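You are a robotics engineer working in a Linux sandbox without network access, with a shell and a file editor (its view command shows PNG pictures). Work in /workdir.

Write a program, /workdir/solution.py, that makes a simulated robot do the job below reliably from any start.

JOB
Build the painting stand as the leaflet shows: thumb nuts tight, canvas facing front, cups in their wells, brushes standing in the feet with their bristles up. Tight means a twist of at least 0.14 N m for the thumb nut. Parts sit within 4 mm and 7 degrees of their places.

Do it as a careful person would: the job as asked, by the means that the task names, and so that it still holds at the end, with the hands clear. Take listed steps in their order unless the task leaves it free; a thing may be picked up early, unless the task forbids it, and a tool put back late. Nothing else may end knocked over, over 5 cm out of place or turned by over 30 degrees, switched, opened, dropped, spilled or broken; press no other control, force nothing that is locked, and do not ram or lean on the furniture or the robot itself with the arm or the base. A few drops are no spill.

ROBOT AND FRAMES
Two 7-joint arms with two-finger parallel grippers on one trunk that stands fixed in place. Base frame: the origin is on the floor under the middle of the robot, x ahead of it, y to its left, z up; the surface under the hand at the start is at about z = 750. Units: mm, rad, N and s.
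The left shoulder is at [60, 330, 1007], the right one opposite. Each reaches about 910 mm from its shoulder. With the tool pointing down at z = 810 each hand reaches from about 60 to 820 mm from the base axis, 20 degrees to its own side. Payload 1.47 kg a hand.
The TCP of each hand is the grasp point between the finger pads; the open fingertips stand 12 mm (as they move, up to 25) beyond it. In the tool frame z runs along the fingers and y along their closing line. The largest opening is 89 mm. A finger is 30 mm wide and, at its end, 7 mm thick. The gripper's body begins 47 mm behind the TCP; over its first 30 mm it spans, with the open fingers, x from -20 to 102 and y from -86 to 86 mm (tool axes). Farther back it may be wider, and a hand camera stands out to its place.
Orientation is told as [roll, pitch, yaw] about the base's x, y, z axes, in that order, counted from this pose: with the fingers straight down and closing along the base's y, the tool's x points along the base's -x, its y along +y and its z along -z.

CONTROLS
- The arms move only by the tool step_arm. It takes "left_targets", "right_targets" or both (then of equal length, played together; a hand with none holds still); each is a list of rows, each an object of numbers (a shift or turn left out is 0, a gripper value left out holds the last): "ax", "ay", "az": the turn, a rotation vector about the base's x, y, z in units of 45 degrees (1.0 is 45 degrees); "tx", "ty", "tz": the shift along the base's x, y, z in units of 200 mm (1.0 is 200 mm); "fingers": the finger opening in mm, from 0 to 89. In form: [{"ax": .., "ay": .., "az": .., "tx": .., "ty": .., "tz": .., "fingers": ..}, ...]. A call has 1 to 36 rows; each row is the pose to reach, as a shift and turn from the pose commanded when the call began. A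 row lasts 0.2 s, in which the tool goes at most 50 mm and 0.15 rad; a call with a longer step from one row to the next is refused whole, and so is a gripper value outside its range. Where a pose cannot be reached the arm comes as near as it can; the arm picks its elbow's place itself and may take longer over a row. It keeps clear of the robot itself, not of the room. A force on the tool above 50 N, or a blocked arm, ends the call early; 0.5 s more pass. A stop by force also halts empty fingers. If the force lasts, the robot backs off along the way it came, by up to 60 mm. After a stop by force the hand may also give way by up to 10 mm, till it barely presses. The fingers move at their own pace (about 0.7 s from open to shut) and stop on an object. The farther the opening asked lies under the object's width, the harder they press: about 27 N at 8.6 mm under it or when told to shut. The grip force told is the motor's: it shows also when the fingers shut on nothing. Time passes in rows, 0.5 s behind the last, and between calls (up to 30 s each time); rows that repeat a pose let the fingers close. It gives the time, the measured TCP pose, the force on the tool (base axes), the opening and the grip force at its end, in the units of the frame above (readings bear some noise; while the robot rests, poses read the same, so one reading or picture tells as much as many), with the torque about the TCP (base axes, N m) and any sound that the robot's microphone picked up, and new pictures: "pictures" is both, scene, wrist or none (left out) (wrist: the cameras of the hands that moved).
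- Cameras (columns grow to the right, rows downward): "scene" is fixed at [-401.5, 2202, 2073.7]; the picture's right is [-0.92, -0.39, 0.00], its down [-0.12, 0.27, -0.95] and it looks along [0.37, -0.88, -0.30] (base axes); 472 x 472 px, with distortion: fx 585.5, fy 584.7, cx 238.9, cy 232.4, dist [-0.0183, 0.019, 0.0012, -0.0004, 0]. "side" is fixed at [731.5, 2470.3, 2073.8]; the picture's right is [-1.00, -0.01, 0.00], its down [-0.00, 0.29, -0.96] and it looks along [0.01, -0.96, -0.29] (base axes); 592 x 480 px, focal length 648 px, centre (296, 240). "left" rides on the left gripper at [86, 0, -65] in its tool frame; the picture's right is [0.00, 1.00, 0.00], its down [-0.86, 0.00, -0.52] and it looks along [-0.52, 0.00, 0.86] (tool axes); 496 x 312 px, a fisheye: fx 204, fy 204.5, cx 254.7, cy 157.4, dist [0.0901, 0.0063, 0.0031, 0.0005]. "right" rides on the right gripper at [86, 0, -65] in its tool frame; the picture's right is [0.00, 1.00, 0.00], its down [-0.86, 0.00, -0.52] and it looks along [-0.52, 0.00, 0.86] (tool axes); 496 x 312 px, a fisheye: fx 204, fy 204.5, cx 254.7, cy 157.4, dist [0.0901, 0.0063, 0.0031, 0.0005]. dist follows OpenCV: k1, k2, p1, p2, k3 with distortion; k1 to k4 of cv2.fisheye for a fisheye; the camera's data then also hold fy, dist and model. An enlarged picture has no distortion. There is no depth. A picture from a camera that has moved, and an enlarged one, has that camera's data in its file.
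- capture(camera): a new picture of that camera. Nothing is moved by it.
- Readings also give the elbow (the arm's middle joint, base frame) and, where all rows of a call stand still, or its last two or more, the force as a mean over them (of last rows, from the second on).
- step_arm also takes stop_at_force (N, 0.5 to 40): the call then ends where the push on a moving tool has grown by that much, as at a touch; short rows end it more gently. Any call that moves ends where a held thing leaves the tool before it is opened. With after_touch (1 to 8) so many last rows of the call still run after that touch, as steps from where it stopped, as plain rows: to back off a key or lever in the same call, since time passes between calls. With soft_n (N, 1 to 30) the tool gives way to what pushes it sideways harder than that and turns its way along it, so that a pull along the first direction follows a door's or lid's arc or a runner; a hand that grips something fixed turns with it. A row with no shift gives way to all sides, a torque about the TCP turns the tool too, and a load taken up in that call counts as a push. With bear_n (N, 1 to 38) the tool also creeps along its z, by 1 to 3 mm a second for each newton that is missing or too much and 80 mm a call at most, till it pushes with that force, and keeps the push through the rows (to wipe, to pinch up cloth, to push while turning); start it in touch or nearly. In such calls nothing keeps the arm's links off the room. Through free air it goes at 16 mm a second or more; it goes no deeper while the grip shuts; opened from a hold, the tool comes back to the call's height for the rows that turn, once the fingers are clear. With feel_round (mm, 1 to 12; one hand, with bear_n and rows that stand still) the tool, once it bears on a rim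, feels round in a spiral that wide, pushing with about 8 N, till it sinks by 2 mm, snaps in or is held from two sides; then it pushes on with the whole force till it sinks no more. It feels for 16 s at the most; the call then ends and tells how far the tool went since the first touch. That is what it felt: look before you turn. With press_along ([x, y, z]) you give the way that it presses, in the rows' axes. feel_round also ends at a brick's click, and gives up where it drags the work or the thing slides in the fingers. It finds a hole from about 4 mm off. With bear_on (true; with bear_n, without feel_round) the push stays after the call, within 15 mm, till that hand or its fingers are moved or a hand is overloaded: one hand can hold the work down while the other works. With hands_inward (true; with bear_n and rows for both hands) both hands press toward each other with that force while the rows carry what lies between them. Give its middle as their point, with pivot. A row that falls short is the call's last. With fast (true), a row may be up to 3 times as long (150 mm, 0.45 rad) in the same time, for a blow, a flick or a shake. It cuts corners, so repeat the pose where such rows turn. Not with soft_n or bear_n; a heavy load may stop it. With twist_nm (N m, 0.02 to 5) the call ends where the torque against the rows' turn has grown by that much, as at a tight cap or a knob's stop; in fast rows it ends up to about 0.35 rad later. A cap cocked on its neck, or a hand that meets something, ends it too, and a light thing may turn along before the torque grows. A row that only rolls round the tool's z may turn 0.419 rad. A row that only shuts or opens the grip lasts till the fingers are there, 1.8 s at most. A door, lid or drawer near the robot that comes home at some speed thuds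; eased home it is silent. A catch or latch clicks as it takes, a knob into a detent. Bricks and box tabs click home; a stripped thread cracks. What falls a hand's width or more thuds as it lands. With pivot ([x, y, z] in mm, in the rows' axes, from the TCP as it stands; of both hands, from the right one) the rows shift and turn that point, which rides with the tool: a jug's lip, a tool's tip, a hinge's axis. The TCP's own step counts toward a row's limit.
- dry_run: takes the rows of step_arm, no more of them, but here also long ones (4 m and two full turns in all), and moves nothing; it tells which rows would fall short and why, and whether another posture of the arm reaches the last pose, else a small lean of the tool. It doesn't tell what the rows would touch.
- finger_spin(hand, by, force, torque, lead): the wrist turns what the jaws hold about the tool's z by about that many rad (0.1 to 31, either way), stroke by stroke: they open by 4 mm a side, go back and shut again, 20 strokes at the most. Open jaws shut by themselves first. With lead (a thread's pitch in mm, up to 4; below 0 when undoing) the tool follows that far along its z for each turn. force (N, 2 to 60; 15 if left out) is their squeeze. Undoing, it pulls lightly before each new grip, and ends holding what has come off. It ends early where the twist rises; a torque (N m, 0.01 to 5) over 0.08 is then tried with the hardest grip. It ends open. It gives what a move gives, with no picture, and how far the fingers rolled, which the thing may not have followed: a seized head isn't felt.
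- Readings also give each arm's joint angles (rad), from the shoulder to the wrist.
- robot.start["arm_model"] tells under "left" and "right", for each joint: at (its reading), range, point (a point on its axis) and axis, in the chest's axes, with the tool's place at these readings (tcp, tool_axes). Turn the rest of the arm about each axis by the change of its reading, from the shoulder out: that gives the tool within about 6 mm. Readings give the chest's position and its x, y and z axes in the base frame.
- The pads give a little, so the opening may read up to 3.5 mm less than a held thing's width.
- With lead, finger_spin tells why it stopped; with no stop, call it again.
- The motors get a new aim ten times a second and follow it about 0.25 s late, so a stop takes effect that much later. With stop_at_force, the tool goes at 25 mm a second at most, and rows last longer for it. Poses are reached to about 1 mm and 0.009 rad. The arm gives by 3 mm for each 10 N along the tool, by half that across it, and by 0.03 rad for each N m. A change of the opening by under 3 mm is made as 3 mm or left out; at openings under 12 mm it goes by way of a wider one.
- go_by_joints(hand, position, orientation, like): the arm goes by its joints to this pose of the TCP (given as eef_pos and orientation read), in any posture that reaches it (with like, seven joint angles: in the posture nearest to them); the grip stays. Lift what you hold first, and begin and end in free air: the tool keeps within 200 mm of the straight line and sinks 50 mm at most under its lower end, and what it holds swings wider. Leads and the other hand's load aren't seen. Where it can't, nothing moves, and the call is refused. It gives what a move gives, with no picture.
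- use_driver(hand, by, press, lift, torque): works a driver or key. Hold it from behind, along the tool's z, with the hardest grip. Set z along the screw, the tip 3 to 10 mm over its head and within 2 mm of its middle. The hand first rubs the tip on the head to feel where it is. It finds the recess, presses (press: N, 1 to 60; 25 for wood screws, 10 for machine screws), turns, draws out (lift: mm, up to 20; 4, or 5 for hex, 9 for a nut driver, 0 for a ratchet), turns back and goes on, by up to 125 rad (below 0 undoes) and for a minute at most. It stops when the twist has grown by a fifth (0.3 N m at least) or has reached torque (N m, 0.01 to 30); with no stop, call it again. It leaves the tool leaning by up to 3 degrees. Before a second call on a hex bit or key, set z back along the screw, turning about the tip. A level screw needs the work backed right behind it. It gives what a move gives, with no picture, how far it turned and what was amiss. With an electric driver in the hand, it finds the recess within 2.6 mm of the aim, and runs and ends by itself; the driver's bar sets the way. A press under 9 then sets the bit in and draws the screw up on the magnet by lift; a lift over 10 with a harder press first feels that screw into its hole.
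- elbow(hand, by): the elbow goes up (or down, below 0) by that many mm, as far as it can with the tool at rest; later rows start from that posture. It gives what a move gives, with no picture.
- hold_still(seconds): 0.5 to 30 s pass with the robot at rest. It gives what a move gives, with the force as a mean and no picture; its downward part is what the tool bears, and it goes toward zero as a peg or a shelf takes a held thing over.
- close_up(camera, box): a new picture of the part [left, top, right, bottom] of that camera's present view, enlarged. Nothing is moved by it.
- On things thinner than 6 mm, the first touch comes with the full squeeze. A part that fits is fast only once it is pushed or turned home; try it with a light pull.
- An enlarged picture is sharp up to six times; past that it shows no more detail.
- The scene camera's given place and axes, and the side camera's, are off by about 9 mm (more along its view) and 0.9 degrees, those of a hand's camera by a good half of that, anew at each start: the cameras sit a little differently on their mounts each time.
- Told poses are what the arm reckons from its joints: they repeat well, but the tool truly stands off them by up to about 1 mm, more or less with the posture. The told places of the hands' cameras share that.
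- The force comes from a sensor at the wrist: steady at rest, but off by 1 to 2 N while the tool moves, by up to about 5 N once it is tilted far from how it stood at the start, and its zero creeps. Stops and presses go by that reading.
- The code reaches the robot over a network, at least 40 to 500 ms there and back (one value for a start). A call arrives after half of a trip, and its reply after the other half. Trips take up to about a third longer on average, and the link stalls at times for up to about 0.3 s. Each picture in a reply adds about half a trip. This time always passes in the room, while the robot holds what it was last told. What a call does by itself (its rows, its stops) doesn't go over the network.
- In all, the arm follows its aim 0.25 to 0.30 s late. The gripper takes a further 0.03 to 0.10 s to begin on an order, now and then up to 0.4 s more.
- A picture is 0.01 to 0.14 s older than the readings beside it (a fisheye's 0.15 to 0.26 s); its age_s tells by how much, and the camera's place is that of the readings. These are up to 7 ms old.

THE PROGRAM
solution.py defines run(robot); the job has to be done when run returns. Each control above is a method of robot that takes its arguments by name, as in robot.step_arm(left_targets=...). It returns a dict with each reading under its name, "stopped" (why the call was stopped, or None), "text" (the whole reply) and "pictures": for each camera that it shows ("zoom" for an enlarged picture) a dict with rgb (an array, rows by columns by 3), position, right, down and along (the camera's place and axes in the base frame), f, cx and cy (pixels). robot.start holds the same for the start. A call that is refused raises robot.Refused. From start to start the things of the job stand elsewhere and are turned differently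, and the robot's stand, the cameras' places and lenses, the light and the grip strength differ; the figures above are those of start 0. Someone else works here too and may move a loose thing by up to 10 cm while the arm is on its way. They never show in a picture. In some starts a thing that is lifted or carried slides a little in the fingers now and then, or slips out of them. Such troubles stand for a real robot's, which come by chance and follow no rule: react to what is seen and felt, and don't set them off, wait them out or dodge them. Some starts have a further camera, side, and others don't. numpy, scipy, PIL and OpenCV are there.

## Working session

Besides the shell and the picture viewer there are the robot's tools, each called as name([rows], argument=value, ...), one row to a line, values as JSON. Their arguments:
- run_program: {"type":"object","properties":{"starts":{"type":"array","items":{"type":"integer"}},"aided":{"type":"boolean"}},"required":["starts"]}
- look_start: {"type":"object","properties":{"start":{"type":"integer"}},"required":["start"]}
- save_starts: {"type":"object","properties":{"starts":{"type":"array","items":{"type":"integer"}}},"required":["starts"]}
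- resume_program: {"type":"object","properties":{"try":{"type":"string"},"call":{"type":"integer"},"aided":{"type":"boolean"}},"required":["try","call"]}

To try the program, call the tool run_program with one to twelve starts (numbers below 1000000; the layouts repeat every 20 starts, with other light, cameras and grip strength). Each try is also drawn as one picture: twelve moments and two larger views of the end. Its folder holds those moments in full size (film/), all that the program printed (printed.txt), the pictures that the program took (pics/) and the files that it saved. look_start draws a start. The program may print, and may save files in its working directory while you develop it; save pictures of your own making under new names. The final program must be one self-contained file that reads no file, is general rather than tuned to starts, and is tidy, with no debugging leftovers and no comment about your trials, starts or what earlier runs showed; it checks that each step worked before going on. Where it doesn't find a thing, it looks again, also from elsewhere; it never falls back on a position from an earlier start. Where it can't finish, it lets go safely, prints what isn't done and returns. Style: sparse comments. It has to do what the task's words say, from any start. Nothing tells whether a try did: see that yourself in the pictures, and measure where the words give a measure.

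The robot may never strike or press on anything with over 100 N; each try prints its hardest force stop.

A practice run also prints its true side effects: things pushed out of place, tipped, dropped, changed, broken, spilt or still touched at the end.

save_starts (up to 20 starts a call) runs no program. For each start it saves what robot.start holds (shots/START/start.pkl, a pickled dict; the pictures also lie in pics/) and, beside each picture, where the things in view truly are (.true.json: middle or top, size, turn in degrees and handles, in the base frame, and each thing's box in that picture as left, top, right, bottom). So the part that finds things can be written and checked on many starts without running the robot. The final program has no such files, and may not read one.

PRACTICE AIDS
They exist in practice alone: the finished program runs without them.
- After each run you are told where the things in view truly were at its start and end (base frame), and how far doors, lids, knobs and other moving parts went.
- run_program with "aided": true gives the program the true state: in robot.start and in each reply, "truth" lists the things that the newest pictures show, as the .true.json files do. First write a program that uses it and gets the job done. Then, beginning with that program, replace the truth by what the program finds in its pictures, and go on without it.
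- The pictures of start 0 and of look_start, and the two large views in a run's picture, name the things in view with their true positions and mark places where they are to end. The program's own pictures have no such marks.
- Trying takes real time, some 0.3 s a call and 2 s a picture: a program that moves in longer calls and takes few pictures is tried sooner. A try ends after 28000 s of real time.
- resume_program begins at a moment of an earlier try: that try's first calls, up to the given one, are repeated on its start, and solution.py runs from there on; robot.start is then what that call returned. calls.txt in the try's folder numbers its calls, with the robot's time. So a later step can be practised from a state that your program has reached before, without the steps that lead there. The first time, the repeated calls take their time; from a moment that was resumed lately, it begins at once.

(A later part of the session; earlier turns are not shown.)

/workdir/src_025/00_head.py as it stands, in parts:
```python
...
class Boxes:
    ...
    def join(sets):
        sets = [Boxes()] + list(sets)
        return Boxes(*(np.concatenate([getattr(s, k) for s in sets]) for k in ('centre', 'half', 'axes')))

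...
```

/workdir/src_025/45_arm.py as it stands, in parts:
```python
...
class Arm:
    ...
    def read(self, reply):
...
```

```bash
cd /workdir; grep -n -A60 "DROP post" runs/025_start14/log.txt | cut -c1-230 | head -110
```

```text
101:[325 538s c78] DROP post L 279.17 at [ 636.   58. 1030.] w 2.30
102-[325 538s c78] TROUBLE right post dropped on purpose
103-[326 539s c78] search post [636.07  58.13 761.74]
104-[346 561s c94] found post [683.13  88.92 770.03] [-0.54 -0.84 -0.12] 0.76 0.12 False False
105-[356 599s c96] inspect post [   4.84   22.36  -11.36 2506.51   99.48 1683.19] 0.56 0.00 False [-0.58  0.82  0.01]
106-[363 612s c98] inspect post [  -0.48   21.77   -1.62 2541.16  102.01 1687.54] 0.43 0.00 False [-0.57  0.82  0.03]
107-[363 612s c98] found post [677.52  85.66 782.7 ] [-0.84  0.47 -0.28] 0.69 0.00 False False
108-[370 626s c100] inspect post [  0.75  11.39   6.73  60.7  113.62  48.02] 0.14 inf False [-0.86  0.37 -0.35]
109-[408 674s c139] found post [688.76  88.78 757.86] [-0.8   0.59 -0.  ] 0.81 0.11 False True
110-[408 674s c139] ===== right post
111-[408 674s c140] drag post left [688.76  88.78 757.86] [-17.68 -17.68   0.  ] [ 0.48 -0.43 -0.77] on_top
112-[416 728s c140] touched [683.5  86.6 793.9] [ 0.4 -0.1  0.8]
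113-[417 731s c140] dragged [664.9  69.4 785.8] [ 0.   0.  -0.1]
114-[419 735s c140] ===== right post
115-[427 747s c142] inspect post [ -4.42  -0.3  -13.08  14.26  38.47  -0.32] -0.71 inf False [-0.83  0.56 -0.02]
116-[427 747s c142] search post [671.08  71.1  761.74]
117-[447 774s c145] found post [685.21 102.54 755.72] [1. 0. 0.] 0.86 0.01 True False
118-[457 800s c145] inspect post [    1.16   -21.33     0.01     0.02     0.   -3139.94] 0.95 0.10 True [ 1. -0. -0.]
119-[457 800s c147] drag post right [686.37  81.21 755.73] [-12.94 -48.3    0.  ] [ 0.44  0.47 -0.77] on_top
120-[465 825s c147] touched [682.6  26.6 789.4] [0.  0.1 0.9]
121-[466 828s c147] dragged [670.3 -20.5 789.4] [1.4 0.9 3.2]
122-[468 832s c147] ===== right post
123-[478 853s c148] inspect post [-0.95  0.53  0.    0.    0.   17.7 ] 0.78 0.02 True [ 1. -0. -0.]
124-[484 864s c151] inspect post [-0.74  0.55  0.    0.    0.   16.83] 0.84 0.03 True [ 1. -0. -0.]
125-[484 864s c152] TROUBLE right post the post can not be gripped where it lies
126-[484 864s c152] ===== right post
127-[490 878s c154] inspect post [ 0.06  0.26 -0.   -0.    0.   -1.42] 0.85 0.04 True [ 1. -0.  0.]
128-[498 896s c157] inspect post [ 0.08  0.19 -0.01 -0.   -0.   -0.31] 0.84 0.03 True [ 1. -0. -0.]
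129-[498 896s c158] TROUBLE right post the post can not be gripped where it lies
130-[498 896s c158] ===== right post
131-[505 914s c160] inspect post [-0.45  0.03  0.01  0.    0.    0.56] 0.79 0.01 True [ 1. -0. -0.]
132-[511 925s c164] inspect post [-0.19  0.12  0.01  0.    0.    0.2 ] 0.85 0.03 True [ 1. -0. -0.]
133-[511 925s c164] TROUBLE right post the post can not be gripped where it lies
134-[511 925s c164] STOPPED the right post could not be built in
135-[511 925s c164] ===== left block
136-[511 925s c170] plan block right direct cost 2.01 tip [ 0. -0.  0.] w 32.00 pick z [-0.61 -0.06 -0.79] put z [-0.    0.61 -0.79] x [ 0.   -0.79 -0.61] up [ 0. -0.  1.] [0. 0. 1.]
137-[518 947s c170] take block [ 0.64  0.68  0.39  0.75 -2.34  2.31] 0.95
138-[521 953s c170] down None [-0.02  0.03  0.38 -0.9   3.83 -1.6 ] [0.5 0.8 1.7]
139-[522 954s c170] gripped 32.00 [0.6 1.  1.9] [-0.13 -0.1   0.1 ]
140-[523 956s c170] lifted 32.00 [0.4 0.6 1.1] [-0.06 -0.08  0.05]
141-[528 962s c171] measure [0.96] block [ 0.2  0.8 -0.2  4.5  0.7  0.1] 0.96 post [ 0.8  1.8  1.6 -1.1 -3.3  4.4] 0.64 beam [ 1.   1.6  1.5 -0.9 -2.5  0.5] 0.00 
142-[532 974s c171] watched True [ 419.    82.4 1064.8] [ 0.64 -0.26 -0.72]
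143-[538 978s c171] measure [0.92] block [-0.  -0.  -0.  -6.6  0.2  1.9] 0.92 post [-0.1 -1.5 -1.5  0.6  1.8 -4.2] 0.71 beam [-0.3 -1.4 -1.4  0.5  1.4 -0.8] 0.00 [-2.   1.7  0.1  1.3 -2.  -8.4]
144-[538 978s c171] off [ 0.42 -1.56 -2.07] [ 4.59 -0.37 -2.43]
145-[544 982s c172] measure [0.9] block [-0.2  0.3  0.2 -1.2 -0.1  0.8] 0.90 post [-0.1  0.2 -0.2 -0.5 -0.4  0.4] 0.74 beam [-0.   0.2 -0.2 -0.5 -0.3  0.1] 0.00 [-2.7  1.6  0.9  2.2  1.6 -5.4]
146-[544 982s c172] off [ 0.02 -0.24 -0.27] [ 5.82 -0.28 -4.85]
147-[548 1001s c172] descent True left 0.47 home 0.00 [0.  0.5 0.8] [0.07 0.04 0.05]
148-[556 1007s c172] after left block [ 0.47  0.01  0.12 -2.18 -0.78  5.83] [0.87] [0.92, 0.91, 0.98] [ 0.31 66.55 47.12]
149-[556 1007s c172] ===== left washer
150-[556 1007s c176] plan washer left direct cost 4.89 tip [ 0. -0. -6.] w 20.00 pick z [ 0.  0. -1.] put z [ 0.  0. -1.] x [ 0.5  -0.86 -0.  ] up [0. 0. 1.] [0. 0. 1.]
151-[563 1023s c176] take washer [ 0.08  1.33 -0.02 -0.13 -0.11 -0.  ] 0.87
152-[566 1030s c176] down None [ 0.11  0.21  0.3   0.26 -3.88 -2.95] [-0.1 -0.2  0.1]
153-[567 1031s c176] gripped 20.00 [0. 0. 0.] [ 0.01  0.   -0.02]
154-[568 1033s c176] lifted 20.00 [ 0.   0.  -0.4] [ 0.02  0.   -0.02]
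155-[571 1038s c176] DROP washer L 77.31 at [ 454. -163.  876.] w 10.80
156-[571 1038s c176] TROUBLE left washer dropped on purpose
157-[572 1040s c176] search washer [ 454.   -163.03  761.74]
158-[592 1062s c177] found washer [ 432.49 -190.62  763.74] [ 0. -0.  1.] 0.82 inf True True
159-[592 1062s c177] ===== left washer
160-[592 1062s c180] plan washer left direct cost 5.08 tip [ 0. -0. -6.] w 20.00 pick z [ 0.  0. -1.] put z [ 0.  0. -1.] x [ 0.5  -0.86 -0.  ] up [0. 0. 1.] [0. 0. 1.]
161-[599 1080s c180] take washer [ 0.29  1.56 -0.17 -0.14 -0.12 -0.03] 0.90
```

```bash
cd /workdir; cat off.py; cat t_c.py; cat vv.py; cat tx.py; grep -h "drag\|touched" runs/025_start*/log.txt | cut -c1-200
```

```text
import os,sys,types,json,glob
os.environ['OMP_NUM_THREADS']=os.environ['OPENBLAS_NUM_THREADS']='1'
os.system('python3 /workdir/build.py "" /tmp/sol%d.py'%os.getpid());exec(compile(open('/tmp/sol%d.py'%os.getpid()).read(),'/tmp/sol%d.py'%os.getpid(),'exec'))
dev.file=None
K=(1,1,1,1e3,1e3,1e3)
NAMES={'canvas clamp':'clamp','canvas ledge':'ledge','cross foot':'foot','head rail':'rail','height block':'block','middle mast':'mast','oil dipper cup':'cup','short detail brush':'brush','small landscape canvas':'canvas','thick washer':'washer','upright post':'post'}
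def truth(i):
    seen={}
    for f in glob.glob(f'/workdir/shots/{i%20}/pics/*.true.json'):
        for t in json.load(open(f))['things']: seen[(NAMES.get(t['name'],t['name']),tuple(t['centre']))]=t
    out=[(n,np.array(c,float)) for n,c in seen]
    b=[c for n,c in out if n=='ledge'][0]+(33,-295,-7)
    return out+[('beam',b),('brush',b+(-111,0,10))]
def offline(i): return Rig(types.SimpleNamespace(start=pickle.load(open(f'/workdir/shots/{i}/start.pkl','rb'))))
"""recoveries (kinematic) from the poses found in run 024"""
exec(open('/workdir/fake.py').read().split("if __name__")[0])
import re
exec('def cases'+open('/workdir/lost.py').read().split('def cases')[1].split('def crop')[0])
names=['0_236','1_128','1_3808','2_1388','3_269','4_690','4_2232','6_115','11_230','11_1187','13_807','13_2429','13_2739','18_545']
C=[c for c in cases(24) if c[0][4:] in names]
C=C['ab'.index(sys.argv[1])::2] if sys.argv[1] in 'ab' else [c for c in C if c[0][4:] in sys.argv]
jobs=[]
for name,kind,near,fs,fo in C:
    rig,sights=dev.load(fs[0]); f='/workdir/rigs/lost_%s.npy'%name
    if not os.path.exists(f):
        b=recognise([KIT[kind]],sights,rig)[0]; np.save(f,np.r_[b.T,[[b.flat]*4]])
    A=np.load(f); p=Part(KIT[kind],A[:4]); p.flat=bool(A[4,0]); p.sure=True; jobs.append((name,rig,p))
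stub()
for name,rig,p in jobs:
    seats=leaflet(rig)
    for s in seats:
        s.part=next((q for q in rig.parts if q.built and q.kind is s.kind and norm(q.home[:3,3]-s.nominal[:3,3])<3),None)
    for q in rig.parts:
        if q.kind is p.kind and not q.built: q.kind=copy.copy(q.kind)
    rig.parts.append(p); seat=next(s for s in seats if s.part is None and s.kind is p.kind and all(h.part for h in s.hosts))
    for a in rig.arms: a.load=a.station=None
    t=time.process_time();notes.clear();at=p.place.round(),p.T[2,:3].round(1)
    try: build([seat])
    except Trouble as e: notes.append(str(e))
    say(name,seat.title,*at,'OK' if seat.part else 'FAIL',' '.join(notes)[:200],'%.0fs'%(time.process_time()-t),flush=True)
"""python3 vv.py out scale files... (stacked)"""
import sys
from PIL import Image
ims=[Image.open(f) for f in sys.argv[3:]];s=float(sys.argv[2])
M=Image.new('RGB',(max(i.width for i in ims),sum(i.height for i in ims)));y=0
for i in ims: M.paste(i,(0,y));y+=i.height
M.resize((int(M.width*s),int(M.height*s)),Image.LANCZOS).save('v/'+sys.argv[1]+'.png')
"""python3 tx.py dir hand first last : poses and forces per call"""
import sys,re
d,h,a,b=sys.argv[1],sys.argv[2],int(sys.argv[3]),int(sys.argv[4])
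for blk in open(f'runs/{d}/texts.txt').read().split('\n#'):
    n=int(blk.lstrip('#').split()[0]); head=blk.split('\n')[0]
    g=lambda k:(re.search(h+'_'+k+r': (.*)',blk) or [0,''])[1]
    if a<=n<=b and g('eef_pos') and (len(sys.argv)<6 or re.search(sys.argv[5],head)):
        st=re.search(r'stopped.*',blk)
        print(re.sub(r"[{}']",'',head)[:48],g('eef_pos'),g('orientation'),g('wrist_force'),g('width'),st[0][:70] if st else '')
[1997 2986s c692] drag brush right [ 533.9  -175.43  764.5 ] [ -0. -50.   0.] [ 0.28  0.58 -0.77] on_top
[2004 3005s c692] touched [ 537.4 -180.5  794.8] [0.3 0.2 0.2]
[2005 3009s c692] dragged [ 538.2 -228.3  788.8] [0.5 3.  3.3]
[2032 3029s c697] drag brush right [ 535.55 -179.68  764.5 ] [-12.94 -48.3    0.  ] [ 0.61  0.21 -0.77] on_top
[2039 3049s c697] touched [ 526.1 -183.   789.9] [-0.2 -0.2  0.4]
[2040 3053s c697] dragged [ 513.7 -231.3  786.1] [-0.1  0.5  0.3]
[2765 5517s c1442] drag brush left [ 456.36 -111.36  765.31] [ 63.64 -63.64   0.  ] [ 0.32 -0.11 -0.94] on_top
[2772 5538s c1443] touched [ 455.3 -111.3  793.2] [0.2 0.1 0.5]
[2773 5544s c1443] dragged [ 518.3 -174.   786.7] [-2.1  1.8  3.4]
[2803 5582s c1448] drag brush left [ 456.98 -110.75  765.31] [ 63.64 -63.64   0.  ] [ 0.32 -0.11 -0.94] on_top
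[2812 5609s c1448] touched [ 456.  -110.8  793.3] [-0.1  0.   0.1]
[2813 5615s c1448] dragged [ 518.9 -173.3  786.7] [-2.6  2.5  4. ]
[2843 5656s c1453] drag brush right [ 460.06 -101.54  765.31] [ 45.   -77.94   0.  ] [ 0.15 -0.31 -0.94] on_top
[2850 5684s c1453] touched [427.3 -99.9 796. ] [0.4 0.3 0.7]
[2851 5690s c1453] dragged [ 471.6 -177.4  789.5] [-2.3  1.8  3.3]
[2877 5719s c1458] drag brush right [ 459.43 -103.61  765.31] [ 45.   -77.94   0.  ] [ 0.15 -0.31 -0.94] on_top
[2884 5748s c1458] touched [ 426.8 -101.9  796.1] [0.3 0.3 0.4]
[2885 5754s c1458] dragged [ 471.3 -180.5  789.4] [-2.4  1.2  3.5]
[2911 5785s c1463] drag brush right [ 459.16 -104.66  765.31] [ 45.   -77.94   0.  ] [ 0.15 -0.31 -0.94] on_top
[2918 5814s c1463] touched [ 426.3 -103.   796. ] [-0.4 -0.5  0.7]
[2919 5820s c1463] dragged [ 471.2 -180.8  789.6] [-3.2  1.5  4. ]
[408 674s c140] drag post left [688.76  88.78 757.86] [-17.68 -17.68   0.  ] [ 0.48 -0.43 -0.77] on_top
[416 728s c140] touched [683.5  86.6 793.9] [ 0.4 -0.1  0.8]
[417 731s c140] dragged [664.9  69.4 785.8] [ 0.   0.  -0.1]
[457 800s c147] drag post right [686.37  81.21 755.73] [-12.94 -48.3    0.  ] [ 0.44  0.47 -0.77] on_top
[465 825s c147] touched [682.6  26.6 789.4] [0.  0.1 0.9]
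[466 828s c147] dragged [670.3 -20.5 789.4] [1.4 0.9 3.2]
[640 773s c118] drag canvas right [691.59 -91.9  795.16] [-98.99 -98.99   0.  ] [ 0.  0. -1.] on_top
[647 808s c118] touched [691.8 -93.5 837.6] [-1.  -0.3  0.7]
[649 817s c118] dragged [ 593.  -193.5  832. ] [0.3 0.3 0.3]
[675 842s c136] drag canvas right [692.73 -91.2  792.51] [-98.99 -98.99   0.  ] [ 0.  0. -1.] on_top
[680 868s c136] touched [692.7 -91.5 836.6] [-0.3 -0.4  0.6]
[682 876s c136] dragged [ 594.  -191.3  831.4] [0.3 0.1 0.5]
[708 901s c156] drag canvas right [693.43 -91.18 791.99] [-98.99 -98.99   0.  ] [ 0.  0. -1.] on_top
[713 930s c156] touched [693.5 -91.6 834.9] [-0.1 -0.4  0.1]
[715 939s c156] dragged [ 594.7 -191.   828. ] [-0.2 -1.1 -0.3]
[741 963s c175] drag canvas right [694.8  -91.79 789.09] [-98.99 -98.99   0.  ] [ 0.  0. -1.] on_top
[746 991s c175] touched [694.7 -91.9 833.1] [ 0.6 -0.2  0.2]
[748 1000s c175] dragged [ 596.1 -192.3  826.7] [ 0.2 -0.6  0.3]
[774 1024s c192] drag canvas right [695.28 -91.61 788.2 ] [-98.99 -98.99   0.  ] [ 0.  0. -1.] on_top
[779 1049s c192] touched [695.3 -91.3 830.7] [0.1 0.4 0.2]
[781 1058s c192] dragged [ 596.2 -191.   826.3] [ 0.2 -0.2 -0.1]
[668 1058s c151] drag rail right [282.81 222.84 762.26] [ -36.23 -135.23    0.  ] [ 0.  0. -1.] behind
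[677 1086s c151] touched [308.8 320.4 785.5] [0.2 0.7 0.7]
[679 1096s c151] dragged [271.5 181.  785.8] [0.3 1.5 4.2]
[1247 2319s c280] drag cup right [ 410.33 -145.94  772.46] [ 35.36 -35.36   0.  ] [ 0.  0. -1.] on_top
[1253 2337s c280] touched [ 410.4 -145.9  815.5] [-0.2  0.2  0.4]
[1254 2341s c280] dragged [ 445.5 -181.6  809.3] [-0.3  0.  -0.3]
[1641 2489s c535] drag brush right [ 617.31 -278.33  753.16] [ 21.65 -12.5    0.  ] [ 0.34  0.01 -0.94] on_top
[1648 2513s c535] touched [ 615.9 -278.5  782. ] [0.2 0.  0.4]
[1649 2515s c535] dragged [ 638.  -290.2  774.3] [-2.6  0.9  5.3]
[1677 2544s c545] drag brush right [ 617.14 -278.9   753.16] [ 21.65 -12.5    0.  ] [ 0.34  0.01 -0.94] on_top
[1683 2565s c545] touched [ 615.8 -278.6  782. ] [0.  0.  0.2]
[1684 2567s c545] dragged [ 637.9 -290.4  774.3] [-2.3  1.   3.6]
[1712 2596s c555] drag brush right [ 617.1  -278.99  753.16] [ 21.65 -12.5    0.  ] [ 0.34  0.01 -0.94] on_top
[1718 2619s c555] touched [ 616.3 -279.5  782.1] [-0.2  0.   0.4]
[1719 2621s c555] dragged [ 637.4 -291.1  774.3] [-2.3  0.1  3.3]
[1747 2650s c564] drag brush right [ 616.43 -279.23  753.15] [ 21.65 -12.5    0.  ] [ 0.23  0.25 -0.94] on_top
[1752 2672s c564] touched [ 617.8 -270.   783. ] [0.2 0.3 0.6]
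[1753 2674s c564] dragged [ 638.9 -281.7  777.5] [-2.5  1.6  4.2]
[1780 2702s c572] drag brush right [ 619.19 -279.23  753.16] [ 17.68 -17.68   0.  ] [ 0.  0. -1.] on_top
[1785 2721s c572] touched [ 619.9 -279.3  781.1] [0.3 0.  0.5]
[1786 2723s c572] dragged [ 637.3 -296.7  775.5] [ 0.1  0.2 -0.4]
[531 637s c107] drag canvas right [ 702.8  -265.34  792.69] [-121.24  -70.      0.  ] [ 0.  0. -1.] on_top
[537 654s c107] touched [ 702.9 -265.6  846.7] [0. 0. 0.]
[540 663s c110] drag canvas right [ 702.8  -265.34  792.69] [-121.24  -70.      0.  ] [ 0.  0. -1.] on_top
[546 675s c111] touched [ 702.3 -265.4  843.2] [-0.5  0.1  0.1]
[549 684s c114] drag canvas right [ 702.8  -265.34  792.69] [-121.24  -70.      0.  ] [ 0.  0. -1.] on_top
[555 696s c114] touched [ 702.5 -265.   841.4] [-0.4  0.1  0.1]
[557 705s c114] dragged [ 581.7 -334.4  839.4] [-0.5 -0.4  0.3]
[583 731s c131] drag canvas right [ 705.15 -264.33  786.99] [  -0. -140.    0.] [ 0.02 -0.34 -0.94] on_top
[590 761s c131] touched [ 705.3 -262.3  841.7] [0.1 0.  0. ]
[592 769s c131] dragged [ 705.4 -404.1  839.6] [ 0.3 -0.4  0.1]
[599 809s c151] drag canvas right [ 591.27 -313.18  783.36] [-135.23  -36.23    0.  ] [ 0.  0. -1.] on_top
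[604 829s c151] touched [ 591.3 -313.3  816.7] [-0.3 -0.1  0.3]
[606 838s c151] dragged [ 456.  -349.7  813.4] [-0.2  0.  -0.4]
[632 864s c177] drag canvas right [ 532.78 -328.61  779.01] [-43.3 -25.    0. ] [ 0.  0. -1.] on_top
[637 902s c177] touched [ 532.3 -328.7  816.2] [0.  0.5 0.3]
[638 906s c177] dragged [ 488.9 -353.1  807.2] [0.1 0.8 0.7]
[664 933s c210] drag canvas right [ 527.88 -331.29  778.04] [-43.3 -25.    0. ] [ 0.  0. -1.] on_top
[669 977s c211] touched [ 528.  -331.6  815.3] [-0.4  0.3  0.8]
[670 981s c211] dragged [ 483.7 -356.5  806.4] [-0.7  0.   1.9]
[696 1008s c238] drag canvas right [ 526.35 -332.27  777.94] [-50.   0.   0.] [ 0.  0. -1.] on_top
[701 1047s c238] touched [ 526.6 -332.1  815.4] [-0.3  0.   0.4]
[702 1051s c238] dragged [ 476.2 -332.5  805.3] [0.2 0.6 1.2]
[728 1079s c268] drag canvas right [ 525.83 -332.11  777.6 ] [-50.   0.   0.] [ 0.  0. -1.] on_top
[734 1122s c268] touched [ 526.  -332.6  815.2] [-0.2  0.1  0.4]
[735 1126s c268] dragged [ 475.3 -332.2  805.2] [-0.2  0.2  0.8]
[1302 2086s c703] drag washer right [ 419.11 -310.03  770.87] [-70.   121.24   0.  ] [-0.19  0.28 -0.94] on_top
[1310 2111s c703] touched [ 420.2 -301.4  800.4] [0.2 0.3 1. ]
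[1312 2119s c703] dragged [ 349.1 -180.   795. ] [0.4 0.5 0.1]
[1347 2159s c712] drag washer right [ 419.   -255.09  770.86] [-70.   121.24   0.  ] [-0.24  0.24 -0.94] on_top
[1352 2179s c712] touched [ 417.7 -245.5  801. ] [-0.4  0.3  0.7]
[1354 2188s c712] dragged [ 347.  -124.2  796.6] [-0.6  0.5  0.3]
[1380 2212s c728] drag washer right [ 413.2  -251.92  769.29] [-70.   121.24   0.  ] [ 0.  0. -1.] on_top
[1386 2242s c729] touched [ 413.1 -251.3  797.8] [ 0.3 -0.3  0.1]
[1388 2251s c729] dragged [ 342.3 -130.4  789. ] [-0.1 -0.7 -0.2]
[1535 2429s c754] drag washer right [ 416.49 -303.28  768.77] [-70.   121.24   0.  ] [-0.25  0.24 -0.94] on_top
[1540 2444s c754] touched [ 415.4 -294.7  796.7] [ 0.2 -0.8  0.5]
[1542 2453s c754] dragged [ 344.8 -172.7  787.6] [-0.3 -0.1 -0.8]
[1676 2645s c811] drag washer right [ 413.78 -303.59  766.79] [-70.   121.24   0.  ] [ 0.  0. -1.] on_top
[1682 2662s c811] touched [ 414.9 -304.1  797.8] [0.2 0.1 0.4]
[1684 2671s c811] dragged [ 344.3 -182.5  794.5] [-0.1  0.3  0.6]
[1717 2713s c821] drag washer right [ 414.16 -296.13  767.19] [-70.   121.24   0.  ] [ 0.  0. -1.] on_top
[1723 2726s c821] touched [ 414.1 -296.5  797.7] [0.6 0.2 0. ]
[1725 2735s c821] dragged [ 344.  -174.4  788.1] [0. 0. 0.]
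[1812 2851s c848] drag washer right [ 408.54 -284.64  771.85] [-45.    77.94   0.  ] [ 0.  0. -1.] on_top
[1817 2866s c848] touched [ 409.2 -285.2  805.3] [-0.5 -0.2  0.6]
[1818 2872s c848] dragged [ 363.3 -206.9  777.1] [ 0.  -0.2  0.2]
```

```bash
cd /workdir; grep -l "drag canvas" runs/025_start*/log.txt; python3 tx.py 025_start15 right 640 652; python3 - <<'E'
import re
t=open('/workdir/runs/025_start15/texts.txt').read().split('\n#')
for b in t:
    n=int(b.lstrip('#').split()[0])
    if n in (647,648,649): print('\n'.join(l for l in b.split('\n') if not l.startswith(('left','chest')))[:1500]); print()
E
```

```text
runs/025_start15/log.txt
runs/025_start5/log.txt
runs/025_start8/log.txt
641 step_arm  [590.7, -252.5, 1061.1] [-0.003, 0.209, -0.44] [0.2, -0.5, 0.2] 0.0 
642 go_by_joints hand: right, position: [501.036 [501.7, -246.2, 1354.9] [0.08, -0.468, -0.241] [0.0, -2.1, 0.7] 0.0 
643 go_by_joints hand: right, position: [609.831 [610.6, -348.6, 1300.4] [0.351, -0.412, -0.264] [0.1, -1.5, -0.1] 0.0 
644 go_by_joints hand: right, position: [691.592 [691.5, -94.0, 871.3] [0.002, -0.002, 0.166] [0.0, -0.6, -0.4] 0.0 
645 hold_still seconds: 0.5 [691.7, -93.7, 871.1] [0.0, -0.002, 0.173] [0.4, -0.8, -0.2] 0.0 
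646 hold_still seconds: 0.5 [691.7, -93.7, 871.1] [0.0, -0.002, 0.173] [0.4, -0.7, -0.3] 0.0 
647 step_arm stop_at_force: 2.5 [691.8, -93.5, 837.6] [0.0, -0.002, 0.173] [-0.6, -1.1, 0.5] 0.0 stopped in row 14 (right hand): the force on the tool changed by as mu
648 step_arm bear_n: np.float64(3.8), press_alon [596.0, -189.2, 800.2] [0.002, -0.004, 0.173] [2.9, 1.2, 4.8] 0.0 
649 step_arm bear_n: np.float64(3.8), press_alon [593.0, -193.5, 832.0] [0.0, -0.002, 0.171] [0.7, -0.5, 0.1] 0.0 
650 step_arm  [594.2, -189.9, 871.6] [0.0, -0.002, 0.173] [0.3, -0.1, 0.0] 0.0 
651 step_arm  [594.0, -190.1, 872.5] [0.0, -0.002, 0.173] [0.5, -0.5, -0.1] 88.8 
652 go_by_joints hand: right, position: [566.004 [566.0, -191.4, 903.3] [-0.002, -0.07, 0.005] [0.1, -0.7, 0.3] 88.8 
647 step_arm {'stop_at_force': 2.5}
clock: 808.1
right_eef_pos: [691.8, -93.5, 837.6]
right_orientation: [0.0, -0.002, 0.173]
right_wrist_force: [-0.6, -1.1, 0.5]
right_ft_torque: [0.13, 0.0, 0.0]
right_width: 0.0
right_grip_force: 19.9
right_joint angles: [2.901, -1.326, -1.731, 1.08, -1.281, 1.548, -2.498]
right_elbow: [350.2, -347.7, 1070.1]
right joints allow a turn about the tool's z of: [5.585, -0.524]
stopped in row 14 (right hand): the force on the tool changed by as much as was asked; the commanded pose now lies on the row's line, as far along as the tool got

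648 step_arm {'bear_n': np.float64(3.8), 'press_along': [0, 0, -1]}
clock: 815.9
right_eef_pos: [596.0, -189.2, 800.2]
right_orientation: [0.002, -0.004, 0.173]
right_wrist_force: [2.9, 1.2, 4.8]
right_ft_torque: [0.07, 0.07, -0.01]
right_width: 0.0
right_grip_force: 20.4
right_joint angles: [2.363, -1.285, -1.684, 1.787, -1.314, 1.4, -2.342]
right_elbow: [298.1, -491.9, 1084.0]
right joints allow a turn about the tool's z of: [5.934, -0.698]

649 step_arm {'bear_n': np.float64(3.8), 'press_along': [0, 0, -1]}
clock: 816.7
right_eef_pos: [593.0, -193.5, 832.0]
right_orientation: [0.0, -0.002, 0.171]
right_wrist_force: [0.7, -0.5, 0.1]
right_ft_torque: [0.06, 0.09, 0.0]
right_width: 0.0
right_grip_force: 19.4
right_joint angles: [2.339, -1.241, -1.632, 1.789, -1.262, 1.442, -2.354]
right_elbow: [291.2, -494.1, 1099.0]
right joints allow a turn about the tool's z of: [5.934, -0.698]
```

```bash
cd /workdir; ls runs/025_start14/*.jpg | sed -n 1,60p | xargs -n1 basename | tr '\n' ' '; python3 vv.py a 0.8 runs/025_start14/d0484_inspect.jpg; grep leaflet runs/025_start*/log.txt | cut -c1-150
```

```text
d0029_calibrate.jpg d0054_calibrate.jpg d0107_inspect.jpg d0113_take.jpg d0124_measure.jpg d0136_measure.jpg d0144_measure.jpg d0152_measure.jpg d0164_after.jpg d0171_take.jpg d0181_measure.jpg d0189_set_down.jpg d0195_take.jpg d0230_take.jpg d0240_measure.jpg d0252_measure.jpg d0260_measure.jpg d0271_after.jpg d0278_take.jpg d0288_measure.jpg d0298_measure.jpg d0309_after.jpg d0316_take.jpg d0356_inspect.jpg d0363_inspect.jpg d0370_inspect.jpg d0427_inspect.jpg d0457_inspect.jpg d0478_inspect.jpg d0484_inspect.jpg d0490_inspect.jpg d0498_inspect.jpg d0505_inspect.jpg d0511_inspect.jpg d0518_take.jpg d0528_measure.jpg d0538_measure.jpg d0544_measure.jpg d0556_after.jpg d0563_take.jpg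 d0599_take.jpg d0609_measure.jpg d0619_measure.jpg d0625_measure.jpg d0644_measure.jpg d0665_measure.jpg d0691_measure.jpg d0697_measure.jpg d0703_measure.jpg d0736_measure.jpg d0742_measure.jpg d0750_measure.jpg d0758_set_down.jpg d0762_take.jpg d0772_measure.jpg d0783_measure.jpg d0789_measure.jpg d0800_after.jpg d0808_after.jpg d0815_inspect.jpg runs/025_start1/log.txt:[61 74s c8] leaflet [  3.93 -51.5    0.     0.     0.    19.  ] 0.7539434
runs/025_start10/log.txt:[61 77s c8] leaflet [  0.45 -49.5    0.     0.     0.     4.  ] 0.5638668
runs/025_start12/log.txt:[61 73s c8] leaflet [ -1.09 -35.51   0.     0.     0.     7.  ] 0.71352893
runs/025_start13/log.txt:[61 94s c8] leaflet [ 2.77 62.51  0.    0.    0.   -5.  ] 0.6888843
runs/025_start14/log.txt:[61 94s c8] leaflet [ -0.98 -30.55   0.     0.     0.    28.  ] 0.6384113
runs/025_start15/log.txt:[61 74s c8] leaflet [  5.98 -42.52   0.     0.     0.     7.  ] 0.6740866
runs/025_start17/log.txt:[61 84s c8] leaflet [  7.48 -42.5    0.     0.     0.   -47.  ] 0.6809223
runs/025_start18/log.txt:[51 80s c8] leaflet [ 2.55 32.48  0.    0.    0.    7.  ] 0.6626362
runs/025_start19/log.txt:[58 70s c8] leaflet [  7.51 -53.     0.     0.     0.    16.  ] 0.6715336
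runs/025_start2/log.txt:[62 72s c8] leaflet [10.95  1.    0.    0.    0.   28.  ] 0.6524296
runs/025_start5/log.txt:[63 73s c8] leaflet [ 11.08 -16.5    0.     0.     0.   -65.  ] 0.7046444
runs/025_start8/log.txt:[62 82s c9] leaflet [ 6.01 -4.01  0.    0.    0.   16.  ] 0.69363165
```

View /workdir/v/a.png

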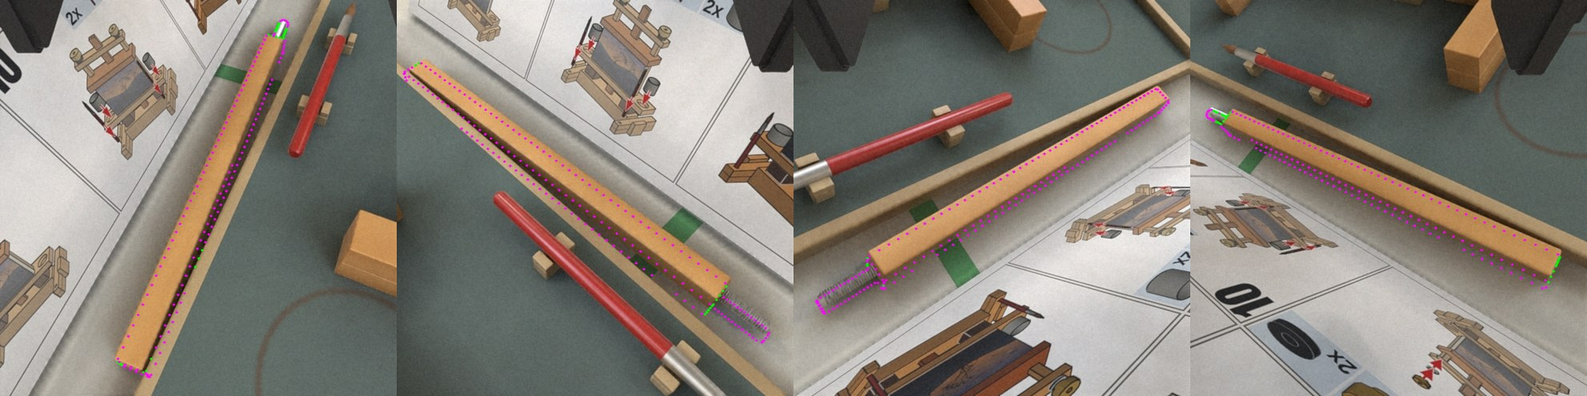

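```bash
cd /workdir; python3 dr.py 25 5,8,13,15 | grep -i "canvas\|^025" | cut -c1-900; for s in 5 8 15; do ls runs/025_start$s/*inspect.jpg | xargs -n1 basename | tr '\n' ' '; echo; done; python3 dr.py 25 | grep " canvas L" | cut -c1-200
```

```text
025_start5
 #505 canvas L168 [649 -240 969]: F( [701 -264 797] up[-0.7 0.1 0.8] 0.77) i.90 drag <row can; nothing moved> drag <row can; nothing moved> drag i.01 F( [705 -264 787] up[-0.7 -0.0 0.7] 0.85) drag i.17 F( [701 -271 799] up[-0.8 -0.2 0.6] 0.83) R-DET <not where it was> F( [710 -269 782] up[-0.8 -0.0 0.6] 0.85) STOP
025_start8
 #566 canvas L96 [648 -288 907]: F( [591 -313 785] up[1.0 -0.0 0.0] 0.77) i.72 i.61 drag i.27 F( [533 -329 779] up[1.0 -0.0 0.2] 0.82) drag i.20 F( [528 -331 778] up[1.0 -0.0 0.2] 0.82) drag i.24 F( [526 -332 778] up[1.0 -0.0 0.2] 0.81) drag i.21 F( [526 -332 778] up[1.0 -0.0 0.2] 0.82) drag STOP
025_start13
 #1066 canvas L295 [635 -71 1069]: F( [690 143 810] up[0.4 0.1 0.9] 0.43) i.20 F( [690 132 809] up[-0.4 -0.2 0.9] 0.46) i.25 <is to be found> STOP
025_start15
 #617 canvas L196 [646 -73 990]: F( [692 -92 795] up[-0.9 -0.0 0.5] 0.96) drag i.01 F( [693 -91 793] up[-0.9 -0.0 0.5] 0.95) drag i.05 F( [693 -91 792] up[-0.9 -0.0 0.5] 0.96) drag i.04 F( [695 -92 789] up[-0.9 -0.0 0.5] 0.95) drag i.02 F( [695 -92 788] up[-0.9 -0.0 0.5] 0.97) drag STOP
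d0270_inspect.jpg d0531_inspect.jpg d0566_inspect.jpg d0601_inspect.jpg d0696_inspect.jpg d0702_inspect.jpg d0732_inspect.jpg d0857_inspect.jpg 
d0592_inspect.jpg d0599_inspect.jpg d0614_inspect.jpg d0646_inspect.jpg d0678_inspect.jpg d0710_inspect.jpg d0752_inspect.jpg d0758_inspect.jpg d0782_inspect.jpg d0789_inspect.jpg d0795_inspect.jpg d0801_inspect.jpg d0846_inspect.jpg d0852_inspect.jpg d0858_inspect.jpg d0876_inspect.jpg d0882_inspect.jpg d0956_inspect.jpg d0964_inspect.jpg d0970_inspect.jpg d0976_inspect.jpg d0994_inspect.jpg d1000_inspect.jpg d1006_inspect.jpg d1082_inspect.jpg d1089_inspect.jpg d1097_inspect.jpg d1115_inspect.jpg d1121_inspect.jpg d1128_inspect.jpg d1135_inspect.jpg d1322_inspect.jpg d1329_inspect.jpg d1362_inspect.jpg d1396_inspect.jpg d1509_inspect.jpg d1535_inspect.jpg d1550_inspect.jpg d1577_inspect.jpg d1585_inspect.jpg d1631_inspect.jpg d1638_inspect.jpg d1659_inspect.jpg d1692_inspect.jpg d1717_inspect.jpg d1733_inspect.jpg d1759_inspect.jpg d1766_inspect.jpg d1812_inspect.jpg d1827_inspect.jpg d1904_inspect.jpg d2131_inspect.jpg 
d0658_inspect.jpg d0691_inspect.jpg d0724_inspect.jpg d0757_inspect.jpg d0789_inspect.jpg d1141_inspect.jpg 
 #685 canvas L194 [469 -285 895]: F( [502 -295 811] up[0.0 0.0 1.0] 0.72) i.63 i.75 R
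 #505 canvas L168 [649 -240 969]: F( [701 -264 797] up[-0.7 0.1 0.8] 0.77) i.90 drag <row can; nothing moved> drag <row can; nothing moved> drag i.01 F( [705 -264 787] up[-0.7 -0.0 0.7] 0.85) drag i.1
 #566 canvas L96 [648 -288 907]: F( [591 -313 785] up[1.0 -0.0 0.0] 0.77) i.72 i.61 drag i.27 F( [533 -329 779] up[1.0 -0.0 0.2] 0.82) drag i.20 F( [528 -331 778] up[1.0 -0.0 0.2] 0.82) drag i.24 F( [
 #541 canvas L0 [638 -330 851]: F( [637 -329 811] up[0.0 0.0 1.0] 0.79) i.64 i.76 R
 #678 canvas L87 [579 -275 870]: F( [609 -276 811] up[0.0 0.0 1.0] 1.00) R
 #1066 canvas L295 [635 -71 1069]: F( [690 143 810] up[0.4 0.1 0.9] 0.43) i.20 F( [690 132 809] up[-0.4 -0.2 0.9] 0.46) i.25 <is to be found> STOP
 #617 canvas L196 [646 -73 990]: F( [692 -92 795] up[-0.9 -0.0 0.5] 0.96) drag i.01 F( [693 -91 793] up[-0.9 -0.0 0.5] 0.95) drag i.05 F( [693 -91 792] up[-0.9 -0.0 0.5] 0.96) drag i.04 F( [695 -92 78
 #495 canvas L327 [482 -260 1044]: F( [486 -310 811] up[0.1 0.0 1.0] 0.78) i.00 R
 #534 canvas L0 [539 -231 852]: F( [540 -230 811] up[0.0 0.0 1.0] 0.76) i.87 R
 #573 canvas L327 [416 -191 930]: F( [404 -239 833] up[-0.0 0.3 0.9] 0.81) i.89 L
```

```bash
cd /workdir; python3 vv.py a 0.75 runs/025_start5/d0531_inspect.jpg runs/025_start15/d0658_inspect.jpg runs/025_start8/d0599_inspect.jpg runs/025_start8/d0646_inspect.jpg; python3 -c "
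from PIL import Image; print(Image.open('/workdir/v/a.png').size)"; ls runs/025_start13 | head -0; ls runs/025_start13/*.png runs/025_start13/film | head -20
```

```text
(1488, 1488)
runs/025_start13/film.png

runs/025_start13/film:
00_0s.png
01_74s.png
02_240s.png
03_470s.png
04_914s.png
05_1262s.png
06_1959s.png
07_2744s.png
08_3418s.png
09_4083s.png
10_5018s.png
11_5827s.png
```

View /workdir/v/a.png

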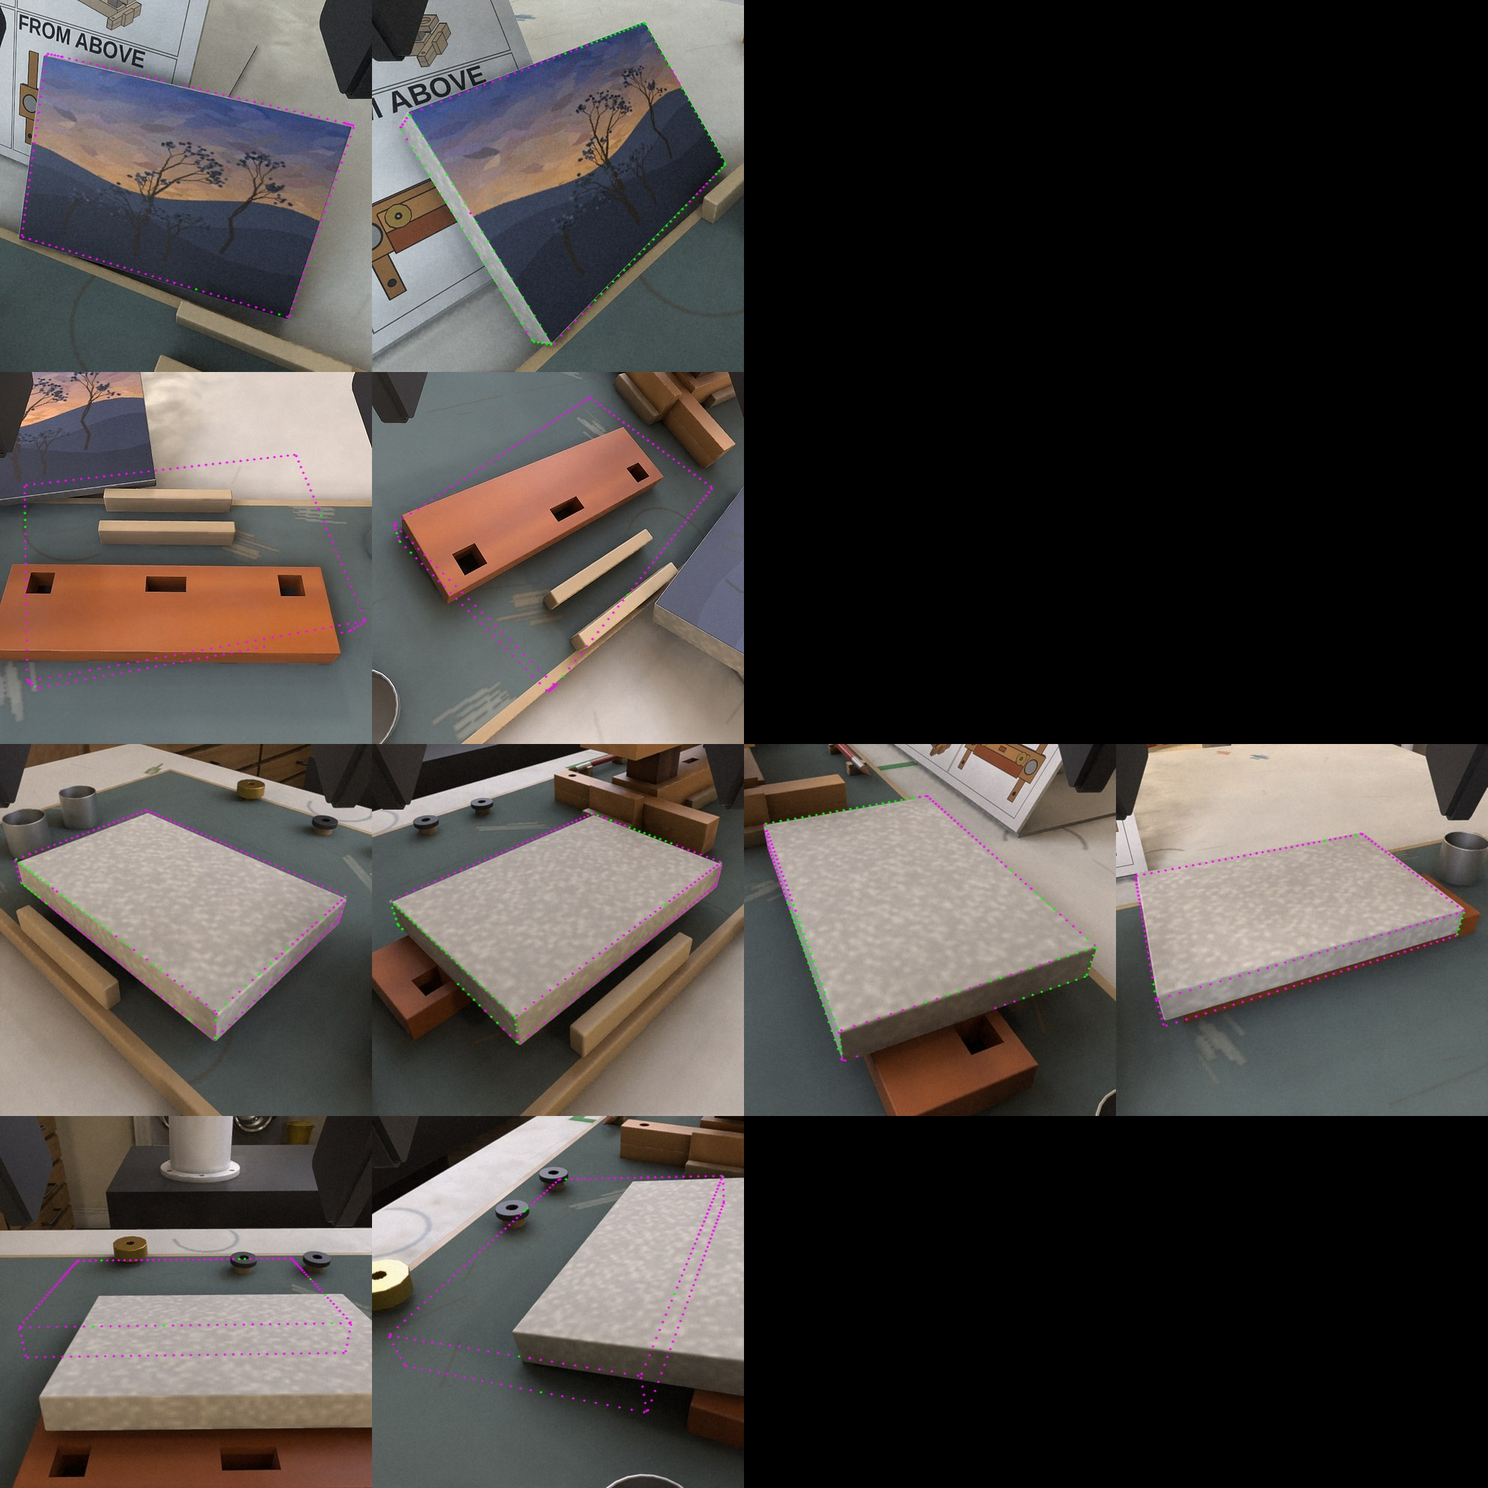

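```bash
cd /workdir; grep -h -B3 "stopped on its way" runs/025_start*/log.txt | cut -c1-210; grep -c "stopped on its way" runs/025_start*/log.txt | grep -v ":0"
```

```text
[2735 5469s c1437] down None [-0.5  -0.18  0.44  1.91  3.03  3.54] [-0.8 -2.4 -1.1]
[2736 5470s c1437] gripped 6.70 [-1.7 -3.2 -0.7] [ 0.32  0.02 -0.04]
[2737 5472s c1437] lifted 6.70 [-0.7 -2.5 -1.3] [ 0.33  0.   -0.05]
[2739 5478s c1437] TROUBLE right brush the right arm was stopped on its way
--
[1295 1853s c546] down None [ 0.28  0.26  0.    1.88 -0.86  0.61] [ 0.1 -0.5  0.4]
[1296 1854s c546] gripped 20.00 [ 0.2 -0.6  0.7] [0.1  0.03 0.01]
[1297 1856s c546] lifted 18.40 [ 0.4 -0.3  0. ] [0.07 0.08 0.  ]
[1298 1857s c546] TROUBLE right washer the left arm was stopped on its way
--
[1031 1586s c194] down None [ 0.01 -0.28  0.17  0.52  2.42  2.56] [ 0.4 -0.2  0.8]
[1032 1588s c194] gripped 25.20 [ 0.4 -0.2  0.9] [ 0.08  0.05 -0.04]
[1033 1590s c194] lifted 25.20 [ 0.2 -0.2 -0.2] [ 0.05  0.03 -0.04]
[1034 1592s c194] TROUBLE right nut the right arm was stopped on its way
runs/025_start13/log.txt:1
runs/025_start15/log.txt:1
runs/025_start17/log.txt:1
```

```bash
cd /workdir; python3 dr.py 25 1,17,19,18,13,2 | grep -i " cup L\|^025\|brush" | cut -c1-700
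```

```text
025_start1
 #1480 left cup L233 [658 -211 943]: F( [709 -199 772] up[0.2 -0.7 -0.7] 0.45) i.09 F( [709 -171 771] up[0.1 -0.6 -0.8] 0.42) i.10 F( [379 391 762] up[0.2 -0.9 -0.3] 0.44) i.00 R
 #1888 left brush L70 [398 -41 840]: F( [413 -31 772] up[1.0 0.0 0.0] 0.99) L
 #1970 right brush L321 [542 -193 1024]: F( [534 -175 764] up[1.0 0.0 -0.0] 0.95) drag i1.06 F( [536 -180 764] up[1.0 -0.0 0.0] 0.99) drag i1.06 F( [539 -190 764] up[1.0 0.0 0.0] 0.99) R-DET R
025_start2
025_start13
 #2076 left cup L172 [636 -232 881]: F( [586 -282 777] up[0.0 -1.0 -0.0] 0.83) R <does not go in> i.76 i.79 L
 #2361 right cup L241 [518 -83 872]: i0.60 F( [383 44 768] up[0.1 0.3 -1.0] 0.48) i.07 F( [711 -32 772] up[0.2 -0.6 -0.8] 0.43) i.21 F( [383 64 768] up[0.2 0.2 -0.9] 0.48) i.19 F( [710 -2 773] up[0.8 0.4 -0.4] 0.45) i.35 i.38 F( [383 287 769] up[0.1 0.3 -1.0] 0.56) i.05 F( [382 439 766] up[0.1 0.3 -0.9] 0.45) i.08 F( [383 54 770] up[0.1 0.3 -1.0] 0.43) i0.02 <is to be found> STOP
025_start17
 #1125 left cup L323 [665 -192 957]: F( [712 -349 765] up[0.0 1.0 0.0] 0.55) i.40 i.41 F( [383 196 771] up[-0.0 0.3 -1.0] 0.45) i.18 R
025_start18
 #1063 left cup L318 [555 -86 888]: F( [594 -97 767] up[-0.0 0.5 0.8] 0.96) L
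 #1186 right cup L183 [419 -84 871]: i0.45 F( [409 -146 776] up[0.0 0.0 -1.0] 0.65) i.76 i.72 R-DET <grip the cup there> drag i0.18 F( [408 -159 774] up[-0.9 0.4 0.0] 0.95) i.65 i.67 R-DET <not between the fingers> F( [412 -158 777] up[1.0 -0.0 0.0] 0.79) i.69 i.73 STOP
 #1403 right brush L213 [423 -137 914]: F( [502 -131 765] up[1.0 0.0 0.0] 0.97) R
025_start19
 #1110 left cup L323 [620 -188 948]: F( [627 -333 761] up[0.0 0.1 1.0] 0.83) R
 #1195 right cup L134 [564 -236 863]: F( [638 -182 765] up[-0.0 1.0 -0.0] 0.73) i.41 i.39 F( [638 -184 765] up[0.9 0.5 -0.1] 0.72) i.38 i.38 F( [668 -248 772] up[0.2 -0.7 -0.7] 0.45) i.20 <is to be found> F( [638 -184 765] up[-0.0 1.0 -0.1] 0.74) i.37 i.37 F( [671 -254 769] up[-0.3 -0.4 -0.8] 0.46) i.19 F( [333 338 770] up[0.2 0.2 -0.9] 0.42) i.06 <is to be found> STOP
 #1614 right brush L299 [623 -189 1063]: F( [617 -278 753] up[1.0 -0.0 0.0] 0.81) drag i1.06 F( [617 -279 753] up[1.0 -0.0 -0.0] 0.82) drag i1.06 F( [617 -279 753] up[1.0 -0.0 -0.0] 0.83) drag i1.06 F( [616 -279 753] up[1.0 -0.0 -0.0] 0.81) drag i1.06 F( [619 -279 753] up[1.0 -0.0 -0.0] 0.88) drag STOP
```

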